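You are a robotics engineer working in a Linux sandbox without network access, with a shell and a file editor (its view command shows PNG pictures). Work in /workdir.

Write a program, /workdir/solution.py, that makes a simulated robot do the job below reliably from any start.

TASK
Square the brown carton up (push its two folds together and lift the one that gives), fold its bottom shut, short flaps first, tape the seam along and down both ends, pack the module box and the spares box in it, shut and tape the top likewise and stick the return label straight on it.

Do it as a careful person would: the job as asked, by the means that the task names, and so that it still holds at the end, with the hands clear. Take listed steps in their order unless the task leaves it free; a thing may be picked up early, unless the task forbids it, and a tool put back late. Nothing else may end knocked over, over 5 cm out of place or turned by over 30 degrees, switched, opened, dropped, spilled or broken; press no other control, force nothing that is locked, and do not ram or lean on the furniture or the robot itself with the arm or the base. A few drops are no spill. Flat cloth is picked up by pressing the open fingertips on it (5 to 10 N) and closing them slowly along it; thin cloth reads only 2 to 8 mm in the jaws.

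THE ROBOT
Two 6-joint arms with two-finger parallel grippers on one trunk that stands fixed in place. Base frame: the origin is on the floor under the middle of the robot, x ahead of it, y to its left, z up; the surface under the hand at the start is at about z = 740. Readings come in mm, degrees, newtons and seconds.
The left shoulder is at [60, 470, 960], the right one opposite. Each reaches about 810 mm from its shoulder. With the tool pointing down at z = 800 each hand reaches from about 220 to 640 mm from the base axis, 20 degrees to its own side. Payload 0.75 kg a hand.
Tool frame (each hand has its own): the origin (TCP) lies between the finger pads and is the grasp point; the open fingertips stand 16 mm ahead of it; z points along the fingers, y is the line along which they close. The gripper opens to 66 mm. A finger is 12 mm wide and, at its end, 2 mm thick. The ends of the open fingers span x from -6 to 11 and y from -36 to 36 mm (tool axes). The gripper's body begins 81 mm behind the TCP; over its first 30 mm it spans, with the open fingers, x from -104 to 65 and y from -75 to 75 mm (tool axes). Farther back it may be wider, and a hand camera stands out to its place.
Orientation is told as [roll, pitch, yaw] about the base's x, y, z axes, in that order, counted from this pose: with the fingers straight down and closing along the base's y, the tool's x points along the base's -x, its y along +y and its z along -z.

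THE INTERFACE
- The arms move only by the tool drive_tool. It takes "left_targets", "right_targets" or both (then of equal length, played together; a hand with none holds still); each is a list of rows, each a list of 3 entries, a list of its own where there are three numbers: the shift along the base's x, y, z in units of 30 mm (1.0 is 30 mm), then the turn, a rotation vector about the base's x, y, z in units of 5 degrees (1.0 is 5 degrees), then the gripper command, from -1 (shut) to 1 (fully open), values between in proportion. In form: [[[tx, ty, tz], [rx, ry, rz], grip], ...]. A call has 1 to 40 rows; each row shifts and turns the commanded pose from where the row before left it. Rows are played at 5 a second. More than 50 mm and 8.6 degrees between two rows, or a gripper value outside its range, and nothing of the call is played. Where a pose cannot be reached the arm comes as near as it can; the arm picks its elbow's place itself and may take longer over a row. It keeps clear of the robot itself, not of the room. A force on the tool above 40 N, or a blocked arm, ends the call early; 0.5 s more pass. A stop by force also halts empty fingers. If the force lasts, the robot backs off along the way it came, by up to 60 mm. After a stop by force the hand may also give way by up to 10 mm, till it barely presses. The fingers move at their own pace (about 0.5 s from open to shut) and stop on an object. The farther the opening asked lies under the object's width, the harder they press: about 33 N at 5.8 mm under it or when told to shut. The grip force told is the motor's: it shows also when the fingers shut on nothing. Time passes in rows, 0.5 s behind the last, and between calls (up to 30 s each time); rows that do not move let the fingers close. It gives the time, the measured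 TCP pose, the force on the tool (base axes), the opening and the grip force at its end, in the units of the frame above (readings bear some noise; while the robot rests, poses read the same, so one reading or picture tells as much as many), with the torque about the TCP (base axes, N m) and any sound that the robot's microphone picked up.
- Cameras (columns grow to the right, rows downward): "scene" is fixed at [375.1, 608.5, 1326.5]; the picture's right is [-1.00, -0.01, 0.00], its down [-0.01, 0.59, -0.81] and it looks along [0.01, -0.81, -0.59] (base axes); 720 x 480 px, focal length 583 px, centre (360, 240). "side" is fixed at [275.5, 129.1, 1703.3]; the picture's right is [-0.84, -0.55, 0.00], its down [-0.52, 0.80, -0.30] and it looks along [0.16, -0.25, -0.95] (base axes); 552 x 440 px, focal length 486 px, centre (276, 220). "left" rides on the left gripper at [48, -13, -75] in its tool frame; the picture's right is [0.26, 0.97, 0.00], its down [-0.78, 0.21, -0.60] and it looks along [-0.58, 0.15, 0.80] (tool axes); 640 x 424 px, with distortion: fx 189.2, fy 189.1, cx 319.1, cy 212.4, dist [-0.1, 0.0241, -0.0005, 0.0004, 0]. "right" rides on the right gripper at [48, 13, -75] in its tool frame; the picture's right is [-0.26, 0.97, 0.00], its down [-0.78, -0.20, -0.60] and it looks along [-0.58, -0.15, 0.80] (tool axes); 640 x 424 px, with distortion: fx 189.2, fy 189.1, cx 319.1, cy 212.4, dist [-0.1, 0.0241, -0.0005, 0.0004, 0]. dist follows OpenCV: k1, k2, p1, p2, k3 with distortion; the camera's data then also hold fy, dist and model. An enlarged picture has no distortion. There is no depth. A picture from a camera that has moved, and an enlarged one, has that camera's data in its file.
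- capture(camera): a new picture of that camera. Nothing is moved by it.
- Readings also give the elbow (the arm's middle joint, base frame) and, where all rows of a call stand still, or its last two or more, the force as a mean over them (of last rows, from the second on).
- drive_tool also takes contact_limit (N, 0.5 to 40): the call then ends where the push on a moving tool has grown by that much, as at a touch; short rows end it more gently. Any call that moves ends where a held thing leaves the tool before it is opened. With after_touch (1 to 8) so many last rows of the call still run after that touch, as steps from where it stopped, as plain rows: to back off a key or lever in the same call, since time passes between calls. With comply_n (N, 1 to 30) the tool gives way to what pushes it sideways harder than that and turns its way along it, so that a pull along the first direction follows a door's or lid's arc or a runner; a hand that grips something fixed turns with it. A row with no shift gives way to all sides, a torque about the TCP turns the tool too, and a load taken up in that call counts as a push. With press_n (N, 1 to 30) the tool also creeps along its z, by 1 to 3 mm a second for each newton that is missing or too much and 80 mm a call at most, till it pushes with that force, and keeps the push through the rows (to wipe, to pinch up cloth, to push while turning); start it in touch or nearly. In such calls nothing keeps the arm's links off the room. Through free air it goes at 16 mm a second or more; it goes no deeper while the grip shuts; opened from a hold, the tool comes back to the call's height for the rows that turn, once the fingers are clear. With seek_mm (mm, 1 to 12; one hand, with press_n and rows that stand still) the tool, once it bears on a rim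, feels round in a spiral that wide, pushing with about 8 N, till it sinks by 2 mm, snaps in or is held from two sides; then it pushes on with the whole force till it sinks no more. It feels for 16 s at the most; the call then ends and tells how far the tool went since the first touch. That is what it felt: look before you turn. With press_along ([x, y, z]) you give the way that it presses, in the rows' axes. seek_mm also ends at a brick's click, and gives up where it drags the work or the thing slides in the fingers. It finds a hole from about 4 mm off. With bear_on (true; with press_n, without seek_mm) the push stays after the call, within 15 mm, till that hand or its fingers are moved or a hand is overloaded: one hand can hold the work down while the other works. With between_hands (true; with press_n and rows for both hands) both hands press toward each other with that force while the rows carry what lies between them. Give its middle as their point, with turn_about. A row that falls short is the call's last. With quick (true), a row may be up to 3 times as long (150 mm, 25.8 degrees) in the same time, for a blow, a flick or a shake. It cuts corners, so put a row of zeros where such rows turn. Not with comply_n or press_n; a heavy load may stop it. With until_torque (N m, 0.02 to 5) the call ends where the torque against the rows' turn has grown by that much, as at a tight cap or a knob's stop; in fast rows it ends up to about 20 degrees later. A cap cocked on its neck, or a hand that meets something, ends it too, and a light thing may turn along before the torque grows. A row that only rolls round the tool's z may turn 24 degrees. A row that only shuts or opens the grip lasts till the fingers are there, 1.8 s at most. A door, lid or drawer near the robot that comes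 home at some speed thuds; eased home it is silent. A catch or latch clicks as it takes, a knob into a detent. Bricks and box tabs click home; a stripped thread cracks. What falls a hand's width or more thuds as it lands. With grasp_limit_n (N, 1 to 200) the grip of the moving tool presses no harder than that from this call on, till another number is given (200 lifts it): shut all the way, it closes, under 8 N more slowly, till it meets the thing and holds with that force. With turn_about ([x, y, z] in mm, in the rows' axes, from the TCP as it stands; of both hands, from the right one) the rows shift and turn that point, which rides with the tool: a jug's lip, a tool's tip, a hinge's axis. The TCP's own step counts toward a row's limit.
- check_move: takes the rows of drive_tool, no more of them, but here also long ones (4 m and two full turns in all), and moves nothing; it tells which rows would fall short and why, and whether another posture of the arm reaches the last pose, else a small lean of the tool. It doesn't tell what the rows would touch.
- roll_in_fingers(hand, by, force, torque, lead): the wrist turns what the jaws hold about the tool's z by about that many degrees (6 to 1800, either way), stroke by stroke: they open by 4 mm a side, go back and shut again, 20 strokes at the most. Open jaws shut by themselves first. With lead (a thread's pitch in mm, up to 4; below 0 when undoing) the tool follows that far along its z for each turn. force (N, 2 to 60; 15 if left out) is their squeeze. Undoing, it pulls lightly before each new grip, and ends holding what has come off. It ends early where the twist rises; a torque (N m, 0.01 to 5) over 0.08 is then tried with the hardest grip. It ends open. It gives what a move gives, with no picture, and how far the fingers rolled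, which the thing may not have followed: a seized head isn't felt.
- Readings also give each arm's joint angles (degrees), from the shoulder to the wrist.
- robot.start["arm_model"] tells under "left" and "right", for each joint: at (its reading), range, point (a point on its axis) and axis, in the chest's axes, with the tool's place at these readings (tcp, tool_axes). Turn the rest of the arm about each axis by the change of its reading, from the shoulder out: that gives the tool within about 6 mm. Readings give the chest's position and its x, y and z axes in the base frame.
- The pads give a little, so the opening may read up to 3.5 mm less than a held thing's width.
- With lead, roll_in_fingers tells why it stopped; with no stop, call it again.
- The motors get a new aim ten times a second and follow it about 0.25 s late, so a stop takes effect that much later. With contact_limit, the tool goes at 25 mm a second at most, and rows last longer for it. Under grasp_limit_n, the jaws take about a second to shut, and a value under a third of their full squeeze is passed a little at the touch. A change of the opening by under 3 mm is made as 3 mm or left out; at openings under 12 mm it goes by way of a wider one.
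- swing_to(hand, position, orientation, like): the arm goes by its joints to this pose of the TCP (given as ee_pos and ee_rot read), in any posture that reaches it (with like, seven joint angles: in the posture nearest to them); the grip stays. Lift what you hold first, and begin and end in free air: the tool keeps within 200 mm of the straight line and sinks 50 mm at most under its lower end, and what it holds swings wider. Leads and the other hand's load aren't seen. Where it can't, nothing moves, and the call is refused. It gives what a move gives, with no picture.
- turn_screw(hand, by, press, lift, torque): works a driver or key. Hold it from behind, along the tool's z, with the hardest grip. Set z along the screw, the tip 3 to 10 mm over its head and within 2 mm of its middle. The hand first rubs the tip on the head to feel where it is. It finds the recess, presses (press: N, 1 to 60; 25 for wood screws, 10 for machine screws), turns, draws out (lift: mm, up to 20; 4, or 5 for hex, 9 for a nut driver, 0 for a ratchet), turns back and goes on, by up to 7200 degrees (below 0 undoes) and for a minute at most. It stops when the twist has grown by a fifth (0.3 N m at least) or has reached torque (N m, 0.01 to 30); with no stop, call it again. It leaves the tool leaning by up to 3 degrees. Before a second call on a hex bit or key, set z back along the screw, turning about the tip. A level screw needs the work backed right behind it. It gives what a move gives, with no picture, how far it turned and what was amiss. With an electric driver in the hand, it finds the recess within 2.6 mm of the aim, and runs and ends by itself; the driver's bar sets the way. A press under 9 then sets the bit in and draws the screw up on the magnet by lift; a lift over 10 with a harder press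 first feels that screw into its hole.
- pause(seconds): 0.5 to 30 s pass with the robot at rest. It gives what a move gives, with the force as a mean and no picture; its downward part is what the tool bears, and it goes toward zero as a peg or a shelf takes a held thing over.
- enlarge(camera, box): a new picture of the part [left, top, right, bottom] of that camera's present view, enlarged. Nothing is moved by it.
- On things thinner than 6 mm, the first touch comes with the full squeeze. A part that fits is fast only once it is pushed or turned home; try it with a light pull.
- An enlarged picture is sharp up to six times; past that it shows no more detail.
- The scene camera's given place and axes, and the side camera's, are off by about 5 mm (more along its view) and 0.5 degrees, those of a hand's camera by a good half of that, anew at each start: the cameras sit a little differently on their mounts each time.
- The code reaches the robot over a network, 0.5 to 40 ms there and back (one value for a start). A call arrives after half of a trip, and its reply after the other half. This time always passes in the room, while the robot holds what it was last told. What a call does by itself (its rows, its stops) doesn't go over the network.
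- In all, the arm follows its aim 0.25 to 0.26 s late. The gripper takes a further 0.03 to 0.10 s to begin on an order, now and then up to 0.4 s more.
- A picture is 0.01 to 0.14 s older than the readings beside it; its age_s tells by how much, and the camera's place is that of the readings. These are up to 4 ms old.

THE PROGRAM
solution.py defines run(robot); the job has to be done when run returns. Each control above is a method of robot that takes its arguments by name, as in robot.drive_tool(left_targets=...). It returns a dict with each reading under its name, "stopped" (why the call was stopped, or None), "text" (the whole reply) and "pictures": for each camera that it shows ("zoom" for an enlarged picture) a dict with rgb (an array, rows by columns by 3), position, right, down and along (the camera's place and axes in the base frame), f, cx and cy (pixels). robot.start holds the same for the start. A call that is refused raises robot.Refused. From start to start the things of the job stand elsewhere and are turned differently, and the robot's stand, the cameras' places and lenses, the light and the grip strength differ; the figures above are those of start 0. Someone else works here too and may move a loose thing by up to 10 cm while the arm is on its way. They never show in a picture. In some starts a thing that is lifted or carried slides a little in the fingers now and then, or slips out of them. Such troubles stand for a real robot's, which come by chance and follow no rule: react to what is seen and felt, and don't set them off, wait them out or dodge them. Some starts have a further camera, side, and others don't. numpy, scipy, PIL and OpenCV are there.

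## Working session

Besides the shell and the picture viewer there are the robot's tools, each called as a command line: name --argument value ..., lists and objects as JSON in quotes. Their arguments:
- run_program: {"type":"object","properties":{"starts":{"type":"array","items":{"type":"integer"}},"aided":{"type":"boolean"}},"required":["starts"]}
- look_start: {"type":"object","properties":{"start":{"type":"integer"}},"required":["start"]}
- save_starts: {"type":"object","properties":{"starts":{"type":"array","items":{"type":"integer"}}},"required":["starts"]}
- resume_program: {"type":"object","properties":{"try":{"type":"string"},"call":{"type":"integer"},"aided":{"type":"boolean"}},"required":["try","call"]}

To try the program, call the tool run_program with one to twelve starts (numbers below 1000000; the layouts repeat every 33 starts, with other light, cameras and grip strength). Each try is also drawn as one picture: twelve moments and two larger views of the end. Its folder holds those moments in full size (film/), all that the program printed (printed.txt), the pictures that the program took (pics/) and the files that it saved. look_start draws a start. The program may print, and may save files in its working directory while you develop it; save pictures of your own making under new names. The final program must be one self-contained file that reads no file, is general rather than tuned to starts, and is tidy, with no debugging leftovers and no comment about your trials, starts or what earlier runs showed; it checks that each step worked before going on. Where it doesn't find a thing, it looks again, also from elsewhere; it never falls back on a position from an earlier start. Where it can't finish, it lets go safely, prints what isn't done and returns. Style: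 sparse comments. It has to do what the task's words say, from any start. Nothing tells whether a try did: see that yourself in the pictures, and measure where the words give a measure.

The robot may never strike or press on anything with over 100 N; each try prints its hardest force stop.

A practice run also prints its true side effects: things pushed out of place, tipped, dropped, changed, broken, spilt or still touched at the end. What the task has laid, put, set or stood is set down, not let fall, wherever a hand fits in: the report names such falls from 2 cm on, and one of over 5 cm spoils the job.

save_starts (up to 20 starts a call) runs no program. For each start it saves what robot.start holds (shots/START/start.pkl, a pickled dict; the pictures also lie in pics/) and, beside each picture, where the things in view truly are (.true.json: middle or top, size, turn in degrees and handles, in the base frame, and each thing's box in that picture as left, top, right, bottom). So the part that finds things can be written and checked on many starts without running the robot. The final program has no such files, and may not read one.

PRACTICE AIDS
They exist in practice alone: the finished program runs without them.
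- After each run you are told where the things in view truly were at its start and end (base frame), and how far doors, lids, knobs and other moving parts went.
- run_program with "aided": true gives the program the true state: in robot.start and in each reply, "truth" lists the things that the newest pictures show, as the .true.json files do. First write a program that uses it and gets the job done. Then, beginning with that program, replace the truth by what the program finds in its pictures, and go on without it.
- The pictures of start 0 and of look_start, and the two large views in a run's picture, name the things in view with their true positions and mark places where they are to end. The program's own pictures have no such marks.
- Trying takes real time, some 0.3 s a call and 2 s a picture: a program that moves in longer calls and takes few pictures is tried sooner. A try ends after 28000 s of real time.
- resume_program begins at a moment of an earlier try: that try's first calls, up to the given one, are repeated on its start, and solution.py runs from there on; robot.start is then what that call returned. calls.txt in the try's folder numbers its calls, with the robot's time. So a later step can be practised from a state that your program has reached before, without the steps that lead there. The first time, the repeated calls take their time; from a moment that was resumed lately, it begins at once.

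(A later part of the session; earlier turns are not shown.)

```bash
cd /workdir; cat src/base.py src/arm.py
```

```text
"""Erects, packs, tapes and labels a carton with two arms. Lengths are in mm, angles in degrees, forces in N."""
from contextlib import suppress

import cv2
import numpy as np
from scipy.spatial import cKDTree
from scipy.spatial.transform import Rotation

A = np.array
EX, EY, EZ = np.eye(3)
HANDS = ('left', 'right')
BENCH = 740.0
DOWN = np.diag([-1.0, 1.0, -1.0])
TIP = A([0, 0, 16.0])


class Trouble(Exception):
    """A step did not work."""


# ---------------------------------------------------------------- geometry

def other(h): return HANDS[h == 'left']
def sd(a): return np.sin(np.radians(a))
def cd(a): return np.cos(np.radians(a))
def norm(v): return np.linalg.norm(v, axis=-1)
def unit(v): return A(v, float) / norm(v)
def wrap(a, period=360.0): return (a + period / 2) % period - period / 2
def rv(v): return Rotation.from_rotvec(np.radians(v)).as_matrix()
def vr(R): return np.degrees(Rotation.from_matrix(R).as_rotvec())
def rx(a): return A([[1, 0, 0], [0, cd(a), -sd(a)], [0, sd(a), cd(a)]])
def ry(a): return A([[cd(a), 0, sd(a)], [0, 1, 0], [-sd(a), 0, cd(a)]])
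def rz(a): return A([[cd(a), -sd(a), 0], [sd(a), cd(a), 0], [0, 0, 1]])
def axes(z, y): return np.column_stack([np.cross(y, z), y, z])


def tf(p=(0, 0, 0), R=None):
    T = np.eye(4)
    T[:3, 3] = p
    if R is not None:
        T[:3, :3] = R
    return T


def inv(T): return tf(-T[:3, :3].T @ T[:3, 3], T[:3, :3].T)
def at(T, p): return np.asarray(p, float) @ T[:3, :3].T + T[:3, 3]
def up(T, z): return tf([0, 0, z]) @ T
def back(T, d): return T @ tf([0, 0, -d])
def tip(T): return at(T, TIP)
def nudge(T, x): return T @ tf(x[:3], rv(x[3:6]))
def place(x, z=BENCH): return tf([x[0], x[1], z], rz(x[2]))
def yaw_of(T): return np.degrees(np.arctan2(T[1, 0], T[0, 0]))
def turn_between(T0, T1): return vr(T1[:3, :3] @ T0[:3, :3].T)


def blend(T0, T1, s):
    return tf(T0[:3, 3] + s * (T1[:3, 3] - T0[:3, 3]), rv(s * turn_between(T0, T1)) @ T0[:3, :3])


def tool(p, head, tilt=0.0, roll=0.0):
    """Fingertips at p, leaning by `tilt` so that they point toward `head`; `roll` turns about the fingers."""
    R = rz(head) @ ry(-tilt) @ rz(roll) @ DOWN
    return tf(A(p, float) - 16 * R[:, 2], R)


def eye(p, dist, head, tilt, roll=0.0):
    """The tool pose whose camera sees p clear of the fingers, from that distance and direction."""
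    R = rz(head) @ ry(-tilt) @ rz(roll) @ DOWN
    S = R @ ry(10)
    return tf(A(p, float) - dist * R[:, 2] - S @ [48, 0, -75], S)


# ---------------------------------------------------------------- kinematics

SHOULDER = {'left': A([60.0, 470, 960]), 'right': A([60.0, -470, 960])}
TRUNK = A([188.0, 818])  # x and z of the upper front edge of what the hands have to keep off
HULL = A([[x, s * y, z] for s in (-1, 1) for x, y, z in ((-6, 36, 16), (11, 36, 16), (0, 52, -40), (0, 86, -85), (0, 86, -100), (55, 25, -68),
          (55, 25, -110), (-92, 22, -100), (-92, 22, -135), (34, 34, -150), (-34, 34, -150), (34, 34, -230), (-34, 34, -230))])
SIGN = {'left': -1, 'right': 1}
UPPER, FORE, HAND, BEND = np.hypot(300, 60), 300.0, 200.0, np.degrees(np.arctan2(60, 300))
LIMITS = A([[-175, -104, 2, -175, -105, -175], [175, 70, 178, 175, 126, 175]], float)
STIFF = np.radians([77, 265, 227, 45, 55, 20])
FRICTION = A([0.13, 0.65, 0.4, 0.18, 0.13, 0.17])


def chain(h, q):
    """The tool's pose, and a point and the direction of each joint's axis."""
    s = SIGN[h]
    R0 = rz(s * q[0])
    elbow = SHOULDER[h] + R0 @ ry(q[1]) @ [60, 0, 300]
    R2 = R0 @ ry(q[1] + q[2])
    w = elbow + FORE * R2[:, 2]
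    R3 = R2 @ rz(s * q[3])
    R = R3 @ ry(q[4]) @ rz(s * q[5])
    return (tf(w + HAND * R[:, 2], R), A([SHOULDER[h], SHOULDER[h], elbow, w, w, w]),
            A([s * EZ, R0[:, 1], R0[:, 1], s * R2[:, 2], R3[:, 1], s * R[:, 2]]))


def fk(h, q): return chain(h, q)[0]
def foot(h, error): return nudge(tf(SHOULDER[h]), error[6:12]) @ tf(-SHOULDER[h])


def ik(h, T, flip=False):
    s = SIGN[h]
    w = T[:3, 3] - HAND * T[:3, 2] - SHOULDER[h]
    d = norm(w)
    if not 100 < d < UPPER + FORE - 0.5:
        return None
    head, slope = np.degrees(np.arctan2([w[1], np.hypot(w[0], w[1])], [w[0], w[2]]))
    a, b = np.degrees(np.arccos([(UPPER**2 + d**2 - FORE**2) / (2 * UPPER * d),
                                 (UPPER**2 + FORE**2 - d**2) / (2 * UPPER * FORE)]))
    M = (rz(head) @ ry(slope - a + 180 - b)).T @ T[:3, :3]
    q4, q5, q6 = np.degrees(np.arctan2([M[1, 2], np.hypot(M[0, 2], M[1, 2]), M[2, 1]], [M[0, 2], M[2, 2], -M[2, 0]]))
    if flip:
        q4, q5, q6 = wrap(q4 + 180), -q5, wrap(q6 + 180)
    return A([s * head, slope - a - BEND, 180 - b + BEND, s * q4, q5, s * q6])


def follow(h, T, q0):
    """The joint angles for T that lie nearest to q0."""
    q = ik(h, T)
    if q is None:
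        return None
    both = q, q * [1, 1, 1, 1, -1, 1] + [0, 0, 0, 180, 0, 180]
    return min((q0 + wrap(c - q0) for c in both), key=lambda c: np.abs(c - q0).sum())


def dense(way, step=30.0, turn=8.0):
    out = way[:1]
    for T0, T1 in zip(way, way[1:]):
        n = int(max(norm(T1[:3, 3] - T0[:3, 3]) / step, norm(turn_between(T0, T1)) / turn)) + 1
        out += [blend(T0, T1, (i + 1) / n) for i in range(n - 1)] + [T1]
    return out


def ease(h, way):
    """How many degrees the joints have to spare along these poses, and whether the wrist is flipped for that."""
    way, best = dense(way), (-99.0, False)
    off_trunk = (A([at(T, HULL) for T in way])[..., ::2] - TRUNK).max(-1).min() + 2
    for flip in (False, True):
        Q = [ik(h, way[0], flip)]
        for T in way:
            if Q[-1] is not None:
                Q.append(follow(h, T, Q[-1]))
        if Q[-1] is None:
            break
        Q = A(Q)
        spare = min((Q - LIMITS[0]).min(), (LIMITS[1] - Q).min(), Q[:, 2].min() - BEND - 5,
                    45 - np.abs(np.diff(Q, axis=0)).max(), 2 * np.abs(Q[:, 4]).min() - 8, off_trunk)
        best = max(best, (float(spare), flip))
        if spare > 10:
            break
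    return best


def swing(h, q0, q1, floor, outline):
    """Joint angles from q0 to q1: the wrist goes round the shoulder, with the hand's outline above floor(points)."""
    wrists = [at(fk(h, q), [0, 0, -HAND]) - SHOULDER[h] for q in (q0, q1)]
    w0, w1 = (A([norm(w[:2]), w[2]]) for w in wrists)
    n = int(max(np.abs(q1 - q0).max() / 4, norm(w1 - w0) / 25)) + 1

    def angles(s, more):
        w = w0 + s * (w1 - w0) + more
        w *= min(1, (UPPER + FORE - 1) / norm(w))
        q = q0 + s * (q1 - q0)
        q[1:3] = ik(h, tf(SHOULDER[h] + [w[0], 0, w[1] + HAND]))[1:3]
        return q

    def lack(q):
        P = at(fk(h, q), outline)
        return np.maximum([150 - norm((P - SHOULDER[h])[:, :2]).min(), (floor(P) - P[:, 2]).max()], 0)

    def rise(s, more):
        return [angles(s, more * k) for k in np.arange(0, 1, 25 / max(norm(more), 25))]

    S, more = np.linspace(0, 1, n + 1), np.zeros((n + 1, 2))
    for _ in range(3):
        more += [lack(angles(s, m)) for s, m in zip(S, more)]
    more = (more - 25 * np.abs(np.arange(n + 1) - np.arange(n + 1)[:, None])[..., None]).max(1)
    return A(rise(0, more[0]) + [angles(s, m) for s, m in zip(S, more)] + rise(1, more[-1])[::-1])


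def lead(h, q, push, point, load):
    """How far the soft joints must be aimed ahead to bear the arm, a load and a push at a point of the tool."""
    T, P, ax = chain(h, q)

    def torque(p, force, n=6):
        return (ax * np.cross(p - P, force)).sum(1) * (np.arange(6) < n) / 1000

    return (torque(P[2], 5.5 * EZ, 2) + torque(P[3], 7 * EZ, 3) + torque(at(T, point), push)
            + torque(at(T, load[1]), load[0] * EZ)) / STIFF


# ---------------------------------------------------------------- moving the arms

class Arm:
    """One arm. `goal` is where the tool should truly be, `aim` is what the motors were told for that."""

    def __init__(self, side, reply):
        self.side, self.reply = side, reply
        self.camera, self.offset, self.foot = Camera(side), np.zeros(6), np.eye(4)
        self.bias, self.trim, self.way = np.zeros(6), np.zeros(6), np.zeros(6)
        self.push, self.point, self.load = np.zeros(3), TIP, (0, np.zeros(3))
        self.grip, self.adrift, self.outline = 1.0, False, OUTLINE
        self.q = self.joints()
        self.goal = self.pose()
        self.aim = tf(self.goal[:3, 3] + [1, 0, 7.5], DOWN)

    def read(self):
        R = Rotation.from_euler('xyz', self.reply[self.side + '_ee_rot'], degrees=True).as_matrix()
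        return tf(self.reply[self.side + '_ee_pos'], R @ DOWN)

    def joints(self):
        rough = np.delete(A(self.reply[self.side + '_joint angles'], float), 2)
        q = follow(self.side, self.read(), rough)
        return q if q is not None and np.abs(q - rough).max() < 0.5 else rough

    def reach(self, q): return self.foot @ fk(self.side, q)
    def pose(self): return self.reach(self.joints() + self.offset)
    def width(self): return self.reply[self.side + '_gripper_width']
    def gripping(self): return self.width() > 33 * (1 + self.grip) + 1
    def miss(self): return tip(self.pose()) - tip(self.goal)

    def bear(self, weight=0.0, points=np.zeros((0, 3))):
        """Allow for a held thing, given by points in the tool's frame."""
        self.load, self.outline = (weight, points.sum(0) / max(len(points), 1)), np.vstack([OUTLINE, points])

    def angles(self, T, near=None):
        q = follow(self.side, inv(self.foot) @ T, self.q if near is None else near)
        if q is None:
            raise Trouble(f'the {self.side} arm does not reach that far')
        return q

    def calibrate(self):
        self.q = self.q + self.camera.error[:6] - self.offset
        self.offset, self.foot = self.camera.error[:6].copy(), foot(self.side, self.camera.error)
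        self.goal = self.reach(self.q)

    def aim_for(self, q):
        ahead = lead(self.side, q, self.push, self.point, self.load) + FRICTION * self.way + self.bias + self.trim
        return fk(self.side, q - self.offset + ahead)

    def vet(self, way):
        q = self.q
        for T in way:
            q, last = self.angles(T, q), q
            if min((q - LIMITS[0]).min(), (LIMITS[1] - q).min()) < 0 or np.abs(q - last).max() > 45:
                raise Trouble(f'the {self.side} arm is at the end of a joint')

    def advance(self, T, push):
        q = self.angles(T)
        self.way = np.clip(self.way + (q - self.q) / 0.2, -1, 1)
        self.q, self.goal, self.push = q, T, push
        return self.aim_for(q)

    def relax(self):
        """Take the place where the tool is for its goal."""
        self.q = self.joints() + self.offset
        self.goal, self.push, self.way, self.trim = self.pose(), np.zeros(3), np.zeros(6), np.zeros(6)

    def restart(self):
        """Carry on from where a stopped call has left the arm."""
        self.relax()
        self.aim, self.adrift = self.aim_for(self.q), True

    def correct(self, gain):
        """Learn from the miss at rest in free air; returns what is left of it, joint by joint."""
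        e = self.angles(self.goal) - self.angles(self.pose())
        if self.adrift:
            self.aim, self.adrift = fk(self.side, self.angles(self.foot @ self.aim) - e), False
            return 0 * e
        if abs(self.q[4]) > 20:
            self.bias += gain * np.clip(e, -1, 1)
        return e


class Arms:
    def __init__(self, robot):
        self.robot, self.scene, self.heard = robot, Camera('scene'), ''
        self.arm = {h: Arm(h, robot.start) for h in HANDS}
        self.left, self.right = self.arm['left'], self.arm['right']

    def call(self, name, **args):
        try:
            reply = getattr(self.robot, name)(**args)
        except self.robot.Refused as why:
            raise Trouble(f'{name} was refused: {why}')
        if 'left_ee_pos' in reply:
            self.left.reply = self.right.reply = reply
        self.heard += str(reply.get('heard') or '')
        return reply

    def go(self, left=None, right=None, gl=None, gr=None, fl=None, fr=None, step=30.0, turn=6.0, rows=1, hold=0, **more):
        """Move through the poses given for each hand, with grips gl, gr, while the pushes change to fl, fr."""
        ways, pushes = {}, {}
        for arm, way, grip, push in zip((self.left, self.right), (left, right), (gl, gr), (fl, fr)):
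            if way is not None or grip is not None or push is not None:
                ways[arm] = [arm.goal] + (way if isinstance(way, list) else [arm.goal if way is None else way])
                pushes[arm] = arm.push, arm.push if push is None else A(push, float)
                arm.grip = arm.grip if grip is None else grip
        poses = []
        for i in range(max(map(len, ways.values())) - 1):
            legs = {arm: (way[min(i, len(way) - 1)], way[min(i + 1, len(way) - 1)]) for arm, way in ways.items()}
            n = max(max(rows, norm(b[:3, 3] - a[:3, 3]) / step, norm(turn_between(a, b)) / turn) for a, b in legs.values())
            n = int(np.ceil(n - 1e-6))
            poses += [{arm: blend(a, b, (j + 1) / n) for arm, (a, b) in legs.items()} for j in range(n)]
        steps = [{arm: (T, pushes[arm][0] + (pushes[arm][1] - pushes[arm][0]) * (i + 1) / len(poses))
                  for arm, T in row.items()} for i, row in enumerate(poses)]
        for arm in ways:
            arm.vet([row[arm] for row in poses])
        played = [r for row in steps + steps[-1:] * hold for r in self.rows(row)]
        for i in range(0, len(played), 40):
            targets = {arm.side + '_targets': [row[arm] for row in played[i:i + 40]] for arm in ways}
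            self.check(self.call('drive_tool', **targets, **more), ways)

    @staticmethod
    def rows(row):
        moves = {}
        for arm, (T, push) in row.items():
            aim = arm.advance(T, push)
            moves[arm], arm.aim = (aim[:3, 3] - arm.aim[:3, 3], turn_between(arm.aim, aim)), aim
        n = int(max(max(norm(d) / 49, norm(r) / 8.4) for d, r in moves.values())) + 1
        return [{arm: [(d / 30 / n).tolist(), (r / 5 / n).tolist(), float(arm.grip)] for arm, (d, r) in moves.items()}] * n

    @staticmethod
    def check(reply, arms):
        short = 'out of reach' in reply['text']
        if reply['stopped'] or short:
            far = max(norm(arm.miss()) for arm in arms) > 12
            for arm in arms:
                arm.restart()
            if reply['stopped']:
                raise Trouble(reply['stopped'])
            if far:
                raise Trouble('an arm fell short of its goal')
        for arm in arms:
            arm.q = follow(arm.side, inv(arm.foot) @ arm.goal, arm.joints() + arm.offset)

    def move(self, h, way=None, grip=None, push=None, **more):
        self.go(**{h: way, 'g' + h[0]: grip, 'f' + h[0]: push}, **more)

    def hop(self, arm, q):
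        """A short move by the joints, for where the wrist passes its singular posture."""
        arm.way = np.zeros(6)
        T = arm.aim_for(q)
        angles = Rotation.from_matrix(T[:3, :3] @ DOWN).as_euler('xyz', degrees=True)
        reply = self.call('swing_to', hand=arm.side, position=T[:3, 3].tolist(), orientation=angles.tolist(),
                          like=np.insert(q - arm.offset, 2, 0).tolist())
        arm.aim, arm.goal, arm.q = T, arm.reach(q), q
        self.check(reply, [arm])

    def enter(self, floor=None, **ways):
        """Go over all things, or above `floor`, to the start of each hand's way, in the wrist posture that suits all of it."""
        under = self.room().floor if floor is None else lambda P: floor
        paths = {}
        for h, way in ways.items():
            arm = self.arm[h]
            way = [inv(arm.foot) @ T for T in way]
            spare, flip = ease(h, way)
            if spare < 1:
                raise Trouble(f'the {h} arm cannot get there')
            arm.trim = np.zeros(6)
            paths[h] = swing(h, arm.q, ik(h, way[0], flip), under, arm.outline)
        for hands in self.order(paths):
            rest = {}
            for h in hands:
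                arm, Q = self.arm[h], paths[h]
                if Q[0, 4] * Q[-1, 4] < 0 or np.abs(Q[:, 4]).min() < 4:
                    near = np.flatnonzero(np.abs(Q[:, 4]) < 10)
                    i, j = near[0], min(near[-1] + 1, len(Q) - 1)
                    if i:
                        self.move(h, [arm.reach(q) for q in Q[:i]])
                    self.hop(arm, Q[j])
                    Q = Q[j:]
                rest[h] = [arm.reach(q) for q in Q]
            self.go(**rest, hold=1)
        for h in ways:
            self.arm[h].correct(0.15)

    def order(self, paths):
        """Whether the arms go these paths together or one after the other, so that they keep apart."""
        if len(paths) < 2:
            return [list(paths)]
        P = {h: [arm_cloud(h, [q], self.arm[h].outline) for q in [*Q[::2], Q[-1]]] for h, Q in paths.items()}
        whole = {h: np.vstack(P[h]) for h in HANDS}
        if gap(*whole.values()) > 40:
            return [HANDS]
        h = max(HANDS, key=lambda h: min(gap(whole[h], P[other(h)][0]), gap(whole[other(h)], P[h][-1])))
        return [[h], [other(h)]]

    def settle(self, *hands, within=1.2):
        """Trim the aim till the hands rest on their goals."""
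        for _ in range(3):
            off = [arm for arm in map(self.arm.get, hands)
                   if max(norm(arm.miss()), norm(turn_between(arm.goal, arm.pose()))) > within]
            if not off:
                return
            for arm in off:
                e = np.clip(arm.correct(0), -3, 3)
                turning = np.abs(e) > 0.12
                arm.trim += e * np.where(turning & (e * arm.way < 0), 0.5, 1)
                arm.way = np.where(turning, np.sign(e), arm.way)
            self.go(**{arm.side: arm.goal for arm in off}, hold=1)

    def feel(self, h):
        """Lower the fingertips till they bear on something; returns their height there."""
        arm = self.arm[h]
        free = arm.miss()[2]
        for _ in range(7):
            self.move(h, up(arm.goal, -1.5), hold=1)
            if arm.miss()[2] > free + 1.6:
                return tip(arm.pose())[2]
        raise Trouble(f'the {h} hand feels nothing under it')

    def listen(self):
        """The sounds since the last time of listening."""
        heard, self.heard = self.heard, ''
        return heard

    def look(self, h):
        picture, arm = self.call('capture', camera=h)['pictures'][h], self.arm.get(h)
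        return View(picture, arm.camera, arm.joints(), arm.read()) if arm else View(picture, self.scene)
```

```bash
cd /workdir; cat src/ways.py src/plan.py
```

```text
# ---------------------------------------------------------------- the ways of the hands

def bearing(h, p): return np.degrees(np.arctan2(*(A(p)[:2] - SHOULDER[h][:2])[::-1]))
def spare(ways): return min(ease(h, way)[0] for h, way in ways.items())


def easiest(h, ways, enough=12, room=None, avoid=None):
    """The first way with enough to spare in the joints, and to the room and the points to avoid; or else the best."""
    best = -999, None
    for way in ways:
        score = ease(h, way)[0]
        if room and score > best[0]:
            score = min(score, room(hand_cloud(way)).min() - 5)
        if avoid is not None and score > max(best[0], 0):
            score = min(score, gap(avoid, swept(h, way)) / 4)
        best = max(best, (score, way), key=lambda pair: pair[0])
        if best[0] > enough:
            break
    return best[1]


def dragging(C0, C1, room):
    """Two fingertips press on the flat carton and slide it from C0 to C1."""
    path, ways = [blend(C0, C1, s) for s in np.linspace(0, 1, 7)], {}
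    for h, points in (('left', ([-45, -20, 12], [-82, -95, 11])), ('right', ([175, 0, 13], [175, 70, 12]))):
        tools = [tool(p, bearing(h, at(path[3], p)) - yaw_of(path[3]) + aside, tilt)
                 for p in points for aside in (0, 25, -25) for tilt in (15, 30, 42)]
        ways[h] = easiest(h, ([up(C0 @ T, 70)] + [C @ T for C in path] + [up(C1 @ T, 60)] for T in tools), 12, room)
    return ways


OVERBEND = 155  # folded card springs back, so the walls are taken well past square


def at_left_fold(C, x, z, tilt=45): return C @ tool([x, 0, z], 0, tilt, 90)
def at_right_fold(C, x, z, tilt=35): return C @ tool([x, 0, z], 180, tilt, -90)
def right_fold(a): return A([100 + 140 * cd(a), 0, 3.5 + 140 * sd(a)])
def closing(C, a): return C[:3, :3] @ unit([-100, 0, 3.5] - right_fold(a))


def lifting(C, a, above=0):
    """The fingertips in the groove of the right fold, with the walls at the angle a."""
    x, _, z = right_fold(a) + 2 * A([cd(a / 2), 0, sd(a / 2)])
    return at_right_fold(C, x, z + above, np.interp(a, [0, 40, 80, 120], [35, 50, 50, 35]))


def squaring(C, a=0):
    left = (-120, 90), (-110, 0), (-100, 0), (-115, 8), (-125, 40, 40), (-210, 190, 30)
    right = [lifting(C, b) for b in (0, 40, 80, 120, OVERBEND)]
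    return {'left': [at_left_fold(C, *p) for p in left],
            'right': [tf(20 * C[:3, 0] + 85 * EZ) @ lifting(C, a), at_right_fold(C, 250, 0), *right]}


def standing(tube, station):
    """The right hand pinches the upper wall of the lying tube and stands the tube on end; also the tube's poses."""
    M, E, a = tube.middle(), up(place(station), 120), tube.x[3]
    tipped = M @ tf([0, -73, -120], rx(-8)) @ tf([0, 73, 120])
    path = [up(blend(tipped, E, s), np.interp(s, [0, 0.3, 0.7, 1], [20, 55, 45, 15])) for s in np.linspace(0, 1, 11)] + [E]

    def pinch(depth, askew=0):
        return tf([70 * cd(a), 70 * sd(a) + 1.75, 120], rx(-askew)) @ tf([0, askew, 16 - depth], DOWN)

    way = [up(M @ pinch(-20, 18), 60), M @ pinch(-12, 18), M @ pinch(50, 18)] + [T @ pinch(88) for T in [tipped, *path, up(E, 105)]]
    return easiest('right', ([T @ tf(R=rz(roll)) for T in way] for roll in (0, 180))), path


def lookouts(h, p):
    """Poses from which that hand's camera sees p, from its own side."""
    return ([eye(p, far, bearing(h, p) + SIGN[h] * aside, tilt)]
            for far in (330, 400, 470) for tilt in (40, 50, 30, 60) for aside in (0, 15, -15, 30, -30))


DIAGONAL = unit([89.4, -59.4, 0])


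def fork(M, h, tilt, out=0.0):
    """Open fingers astride one of the two upright edges on the carton's DIAGONAL."""
    head = 45 + 90 * SIGN[h]
    return M @ tool(SIGN[h] * A([103.5, -73.5, 0]) + (33 - out - 6 * abs(cd(tilt))) * rz(head)[:, 0], head, tilt, 180)


def flipping(x0, x1, sense):
    """Both hands turn the carton over about its diagonal, from the place x0 to x1; also the carton's poses."""
    swerve = wrap(x1[2] - x0[2] + 67.2, 180)

    def pose(s, z):
        x = A(x0[:2]) + s * (A(x1[:2]) - x0[:2])
        return tf([*x, BENCH + z], rz(x0[2] + s * swerve) @ rv(sense * 180 * s * DIAGONAL)), 90 - 35 * cd(180 * s)

    over = [pose(s, np.interp(s, [0, 0.15, 0.7, 1], [167, 220, 220, 160])) for s in np.linspace(0, 1, 19)]
    path = [pose(0, 97), pose(0, 147), *over, pose(1, 90), pose(1, 70)]
    first, last = path[0][0], path[-1][0]
    return {h: [up(fork(first, h, 55, 45), 60), fork(first, h, 55, 35)] + [fork(M, h, tilt) for M, tilt in path]
            + [fork(last, h, 125, 35), up(fork(last, h, 125, 35), 100)] for h in HANDS}, [M for M, _ in path]


def on_flap(U, side, a, x, tilt=0, roll=0, r=45):
    """Fingers astride a long flap that is folded in by a."""
    return U @ tf([0, 71.75 * side, 0], rx(side * a)) @ tool([x, 0, r], 0, tilt, roll)


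def on_left_flap(U, a): return on_flap(U, 1, a, -78, 45)


def sliding(tube, station):
    """The right hand takes a long flap and draws the carton to the station."""
    U, V = tube.rim(), tube.rim([*station, 90])
    path = [U] + [up(blend(U, V, s), 3) for s in np.linspace(0, 1, 7)] + [V]
    grips = (on_flap(np.eye(4), side, tube.x[5 + side], 0, tilt, roll) for side in (-1, 1) for tilt in (0, -15, 15, -30, 30) for roll in (0, 180))
    return easiest('right', ([back(U @ G, 60)] + [T @ G for T in path] for G in grips))


def spreading(tube):
    def way(side, *grip):
        poses = [on_flap(tube.rim(), side, a, *grip) for a in np.linspace(tube.x[5 + side], -60, 7)]
        return [back(poses[0], 60), *poses]

    left = easiest('left', (way(1, x, tilt, 0, 52) for x, tilt in ((-50, 35), (-50, 45), (-40, 25))), 8)
    return {'left': left, 'right': easiest('right', (way(-1, 25, tilt, roll) for tilt in (-15, -30, -22) for roll in (0, 180)), 8)}


def over_flap(a, r):
    """How far inward and up from its crease a fingertip lies on a flap that is folded in by a."""
    return r * sd(a) - 3.5 * cd(a), r * cd(a) + 3.5 * sd(a)


def short_left(U, a):
    i, z = over_flap(a, np.interp(a, [60, 105], [55, 38]))
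    return U @ tool([i - 103.75, -38, z - 4], 0, np.interp(a, [0, 90], [35, 42]), 90)


def short_right(U, a):
    i, z = over_flap(a, 55)
    return U @ tf([68.75 - i, -3, z + 12], axes(-EZ, -EX))


def on_both_short(U): return U @ tf([0, -3, -4], axes(-EZ, -EX))


def long_right(U, a):
    i, z = over_flap(a, np.interp(a, [30, 90], [58, 42]))
    return U @ tool([10, i - 71.75 - np.interp(a, [-30, 0, 30], [18, 7, 2]), z], 150, 25, 180)


def long_left(U, a):
    """Open fingers: one folds the left long flap, and at the end the other lies on the right one."""
    i, z = over_flap(a, np.interp(a, [30, 90], [58, 38.5]))
    return U @ tool([-55, 38.75 - i, z + 2], 0, 40, 0)


def carrying(thing, P, Q, high, turn, tilt):
    """Take a box at P from above and set it down at Q."""
    G = tf(R=rz(turn)) @ tool([-15 + 1.3 * tilt, 0, thing.size[2] - 16], 0, tilt)
    return [up(P @ G, 75), up(P @ G, 28), P @ G, up(P @ G, BENCH + high - P[2, 3]), up(Q @ G, BENCH + high - Q[2, 3]), Q @ G]


GUN_GRIP = tf([-44, -17, 26], ry(-43) @ rz(180) @ DOWN)
TAPE_PASS = (150, 0, 25), (116, -45, 35), (116, 14, 30), (0, 14, 0), (-112, 14, -45), (-116, -60, -58), (-140, -60, -30), (-140, 50, -25)


def reaching_gun(G):
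    grips = [G @ tf(GUN_GRIP[:3, 3], rz(askew) @ GUN_GRIP[:3, :3]) for askew in (0, 3, -3, 6, -6)]
    return easiest('right', ([up(T, 55) @ tf(R=ry(pitch)), up(T, 28), T] for pitch in (8, 0) for T in grips), 5)


def rolling(U, x, z, lean):
    """The gun's pose with its roller at x, z in the plane of the seam."""
    R = rz(180) @ ry(-lean) @ np.column_stack([-EZ, -EX, EY])
    return U @ tf([x, 0, z], R) @ tf(-ROLLER - [0, 0, 29])


def on_label(P, y, z, hold, tilt=68): return P @ tool([0, y, z], 90 + hold[0], tilt, hold[1])
def label_grip(hold): return inv(on_label(np.eye(4), -35, 0, hold, 90))
def label_place(U): return U @ tf([0, -33, 1.75], rz(-90))


def peeling(P, hold):
    return [on_label(P, y, z, hold) for y, z in ((-100, 60), (-70, 8), (-35, 0), (-36, 12), (-45, 50), (-100, 110))]


def laying(Q, hold):
    """The label's far edge is set down first, and the label is lowered about it."""
    way = [on_label(Q, 50 - 85 * cd(a), 85 * sd(a) + 1, hold, 62 + a / 5) for a in (30, 25, 20, 15, 10, 6)]
    return [up(way[0], 52), *way]


def label_hold(P, Q):
    """How the left hand best takes the label from P to Q: how far askew, and which finger on top."""
    def score(hold):
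        (a, flipped), (b, still) = ease('left', peeling(P, hold)), ease('left', laying(Q, hold))
        return min(a, b, 8) + 4 * (flipped == still)

    return max([(askew, roll) for askew in (0, -10, 10, -20, 20) for roll in (90, -90)], key=score)

# ---------------------------------------------------------------- planning

def footprint(*clouds, below=55):
    """A map of what these clouds of points sweep, low over the bench."""
    out = np.zeros(GRID.shape[:2], np.float32)
    for P in clouds:
        P = P[P[:, 2] < BENCH + below, :2]
        if len(P):
            cv2.fillConvexPoly(out, cv2.convexHull(np.rint((P - GRID[0, 0]) / CELL).astype(np.int32)[:, ::-1].copy()), below)
    return out


def places(xs, ys, yaws): return np.stack(np.meshgrid(xs, ys, yaws), -1).reshape(-1, 3).astype(float)


def spread_out(X, P):
    """The points P of a thing's own frame, at each of the places X."""
    c, s = cd(X[:, 2:]), sd(X[:, 2:])
    return np.dstack([X[:, :1] + c * P[:, 0] - s * P[:, 1], X[:, 1:2] + s * P[:, 0] + c * P[:, 1], 0 * c + P[:, 2] + BENCH])


def low(P, below):
    """The lowest of these points in each square centimetre."""
    P = P[np.argsort(P[:, 2])]
    P = P[P[:, 2] < below]
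    return P[np.unique((P[:, :2] / 10).round(), axis=0, return_index=True)[1]]


def tube_cloud(tube, path):
    P = at(inv(tube.middle()), cloud(tube.faces(tube.x), 30))
    return np.vstack([at(M, P) for M in path])


def plan_squaring(flat, boxes, room, front, station, slack=0):
    """Where to square the carton up, and the clouds of points that this sweeps."""
    C0, slab, core = flat.pose(), cloud(flat.local, 15), cloud(block([69.5, 0, 6], [315, 218, 1]), 15)
    tubes = [Tube('lying', [0, 0, 0], a) for a in (45, 90, 125, OVERBEND)]
    hands = [low(hand_cloud(way), 130) for way in squaring(np.eye(4)).values()]
    parts = hands + [low(np.vstack([slab] + [cloud(t.faces(t.x), 20) - BENCH * EZ for t in tubes]), 130)]
    X = np.vstack([flat.x, places(np.arange(280, 500, 15), np.arange(-230, 91, 15), np.arange(-125, -34, 7.5))])
    edge = np.minimum(spread_out(X, A([[-110, 0, 0], [255, 0, 0]]))[..., 0].min(1) - 30, X[:, 0] + 70 * cd(X[:, 2]) - 95)
    X = X[edge > front - slack]
    clear = A([room(P).min() for x in np.array_split(X, 40) for P in spread_out(x, np.vstack(parts))])
    X, clear = X[clear >= 10 - slack], clear[clear >= 10 - slack]
    cost = norm(X[:, :2] - flat.x[:2]) + 2 * np.abs(X[:, 2] - flat.x[2])
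    cost += (80 + 30 * slack) * (cost > 0) - 14 * clear.clip(0, 25)
    for thing in boxes:
        P = np.vstack(parts)
        cost += 150 * (Room(0 * GRID[..., 0], [thing])(spread_out(X, P[P[:, 2] < 55])).min(1) < 15)
    touching = room(at(C0, core)) == 0
    for x in X[np.argsort(cost)]:
        C, tube = place(x), Tube('lying', x, 80)
        stages = [blend(C0, C, s) for s in np.linspace(0, 1, 9)]
        if (room(A([at(T, core) for T in stages])) == 0)[:, ~touching].any() or spare(squaring(C)) < 8 - slack:
            continue
        way, path = standing(tube, station)
        carried = tube_cloud(tube, path)
        if min(ease('right', way)[0] - 8, room(carried).min() - 10, room(hand_cloud(way, 66)).min() - 10) < -slack:
            continue
        ways = {} if (x == flat.x).all() else dragging(C0, C, room)
        if all(ease(h, way)[0] > 3 and room(hand_cloud(way)).min() >= 5 for h, way in ways.items()):
            return x, [*map(hand_cloud, ways.values()), np.vstack([at(T, slab) for T in stages]), carried] + [at(C, P) for P in parts]


def plan_flip(tube, room, front):
    """Where to land the carton when it is turned over, and which way round to turn it."""
    best = -999, None
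    shape = at(inv(up(tube.pose(), 97)), cloud(tube.faces(tube.x), 30))
    X = places(np.arange(max(340, front + 120), 461, 20), np.arange(-170, -69, 20), tube.x[2] - 67 + A([-24, -12, 0, 12, 24]))
    for x in X[np.argsort(norm(X - tube.x[:3] - [-10, 40, -67]))]:
        for sense in (1, -1):
            ways, path = flipping(tube.x, x, sense)
            clear = min(room(np.vstack([at(M, shape) for M in path[-8:]])).min(),
                        *(room(hand_cloud(way[-5:], 66)).min() for way in ways.values()))
            if clear - 10 > best[0]:
                best = max(best, (min(spare(ways), clear - 10), (x, sense)), key=lambda pair: pair[0])
        if best[0] > 7:
            break
    if best[0] < 1:
        raise Trouble('there is no room to turn the carton over')
    return best[1]


def flip_clouds(tube, x, sense):
    ways, path = flipping(tube.x, x, sense)
    shape = at(inv(up(tube.pose(), 97)), cloud(tube.faces(tube.x), 30))
    landed = Tube('upright', x)
    return [np.vstack([at(M, shape) for M in path] + [cloud(landed.faces(landed.x), 30)])] + [hand_cloud(way, 66) for way in ways.values()]


def plan_carry(h, thing, Q, room, P=None):
    """A way on which that hand brings the box from P to Q, or None."""
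    P, shape = thing.pose() if P is None else P, cloud(thing.local, 20)
    for high in (75, 115, 205, 290):
        if room(A([at(tf([*T[:2, 3], BENCH + high], T[:3, :3]), shape) for T in dense([P, Q], 20)])).min() > 15:
            break
    ends = sorted((Q @ tf(R=rz(about)) for about in (0, 180)), key=lambda T: norm(turn_between(P, T)))
    for tilt in (0, 10, 20, 30):
        for end in ends:
            for turn in (0, 180):
                way = carrying(thing, P, end, high, turn, tilt)
                if ease(h, way)[0] > 4 and room(hand_cloud(way[:3], 66)).min() >= 5:
                    return way


def plan_parking(thing, room, keep_out, front, wanted=None):
    """A hand and a free place for the box; `wanted` is a further test of that place."""
    shape = np.vstack([cloud(thing.local, 15), cloud(block([0, 0, 20], [30, 90, 10]), 15)])
    X = places(np.arange(front + 30, 600, 15), np.arange(-120, 451, 15), np.arange(0, 180, 22.5))
    P = spread_out(X, low(shape, 50))
    clear = np.minimum(room(P).min(1), Room(keep_out, [])(P).min(1))
    on_bench = spread_out(X, thing.local.reshape(-1, 3))[..., 0].min(1) > front - 10
    far = norm(X[:, :2] - SHOULDER['right'][:2])
    cost = (far.clip(540) if wanted else 0.3 * norm(X[:, :2] - thing.x[:2]) + 100 * (far > 575)) - 4 * clear
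    order = np.argsort(cost)
    for x in X[order[((clear >= 15) & on_bench & (norm(X[:, :2] - SHOULDER['left'][:2]) < 660))[order]]][:150]:
        for h in HANDS:
            found = plan_carry(h, thing, place(x), room)
            if found and room(hand_cloud(found[4:], 66)).min() >= 10 and (not wanted or wanted(place(x))):
                return h, place(x)
    raise Trouble(f'there is no place for the {thing.name}')
```

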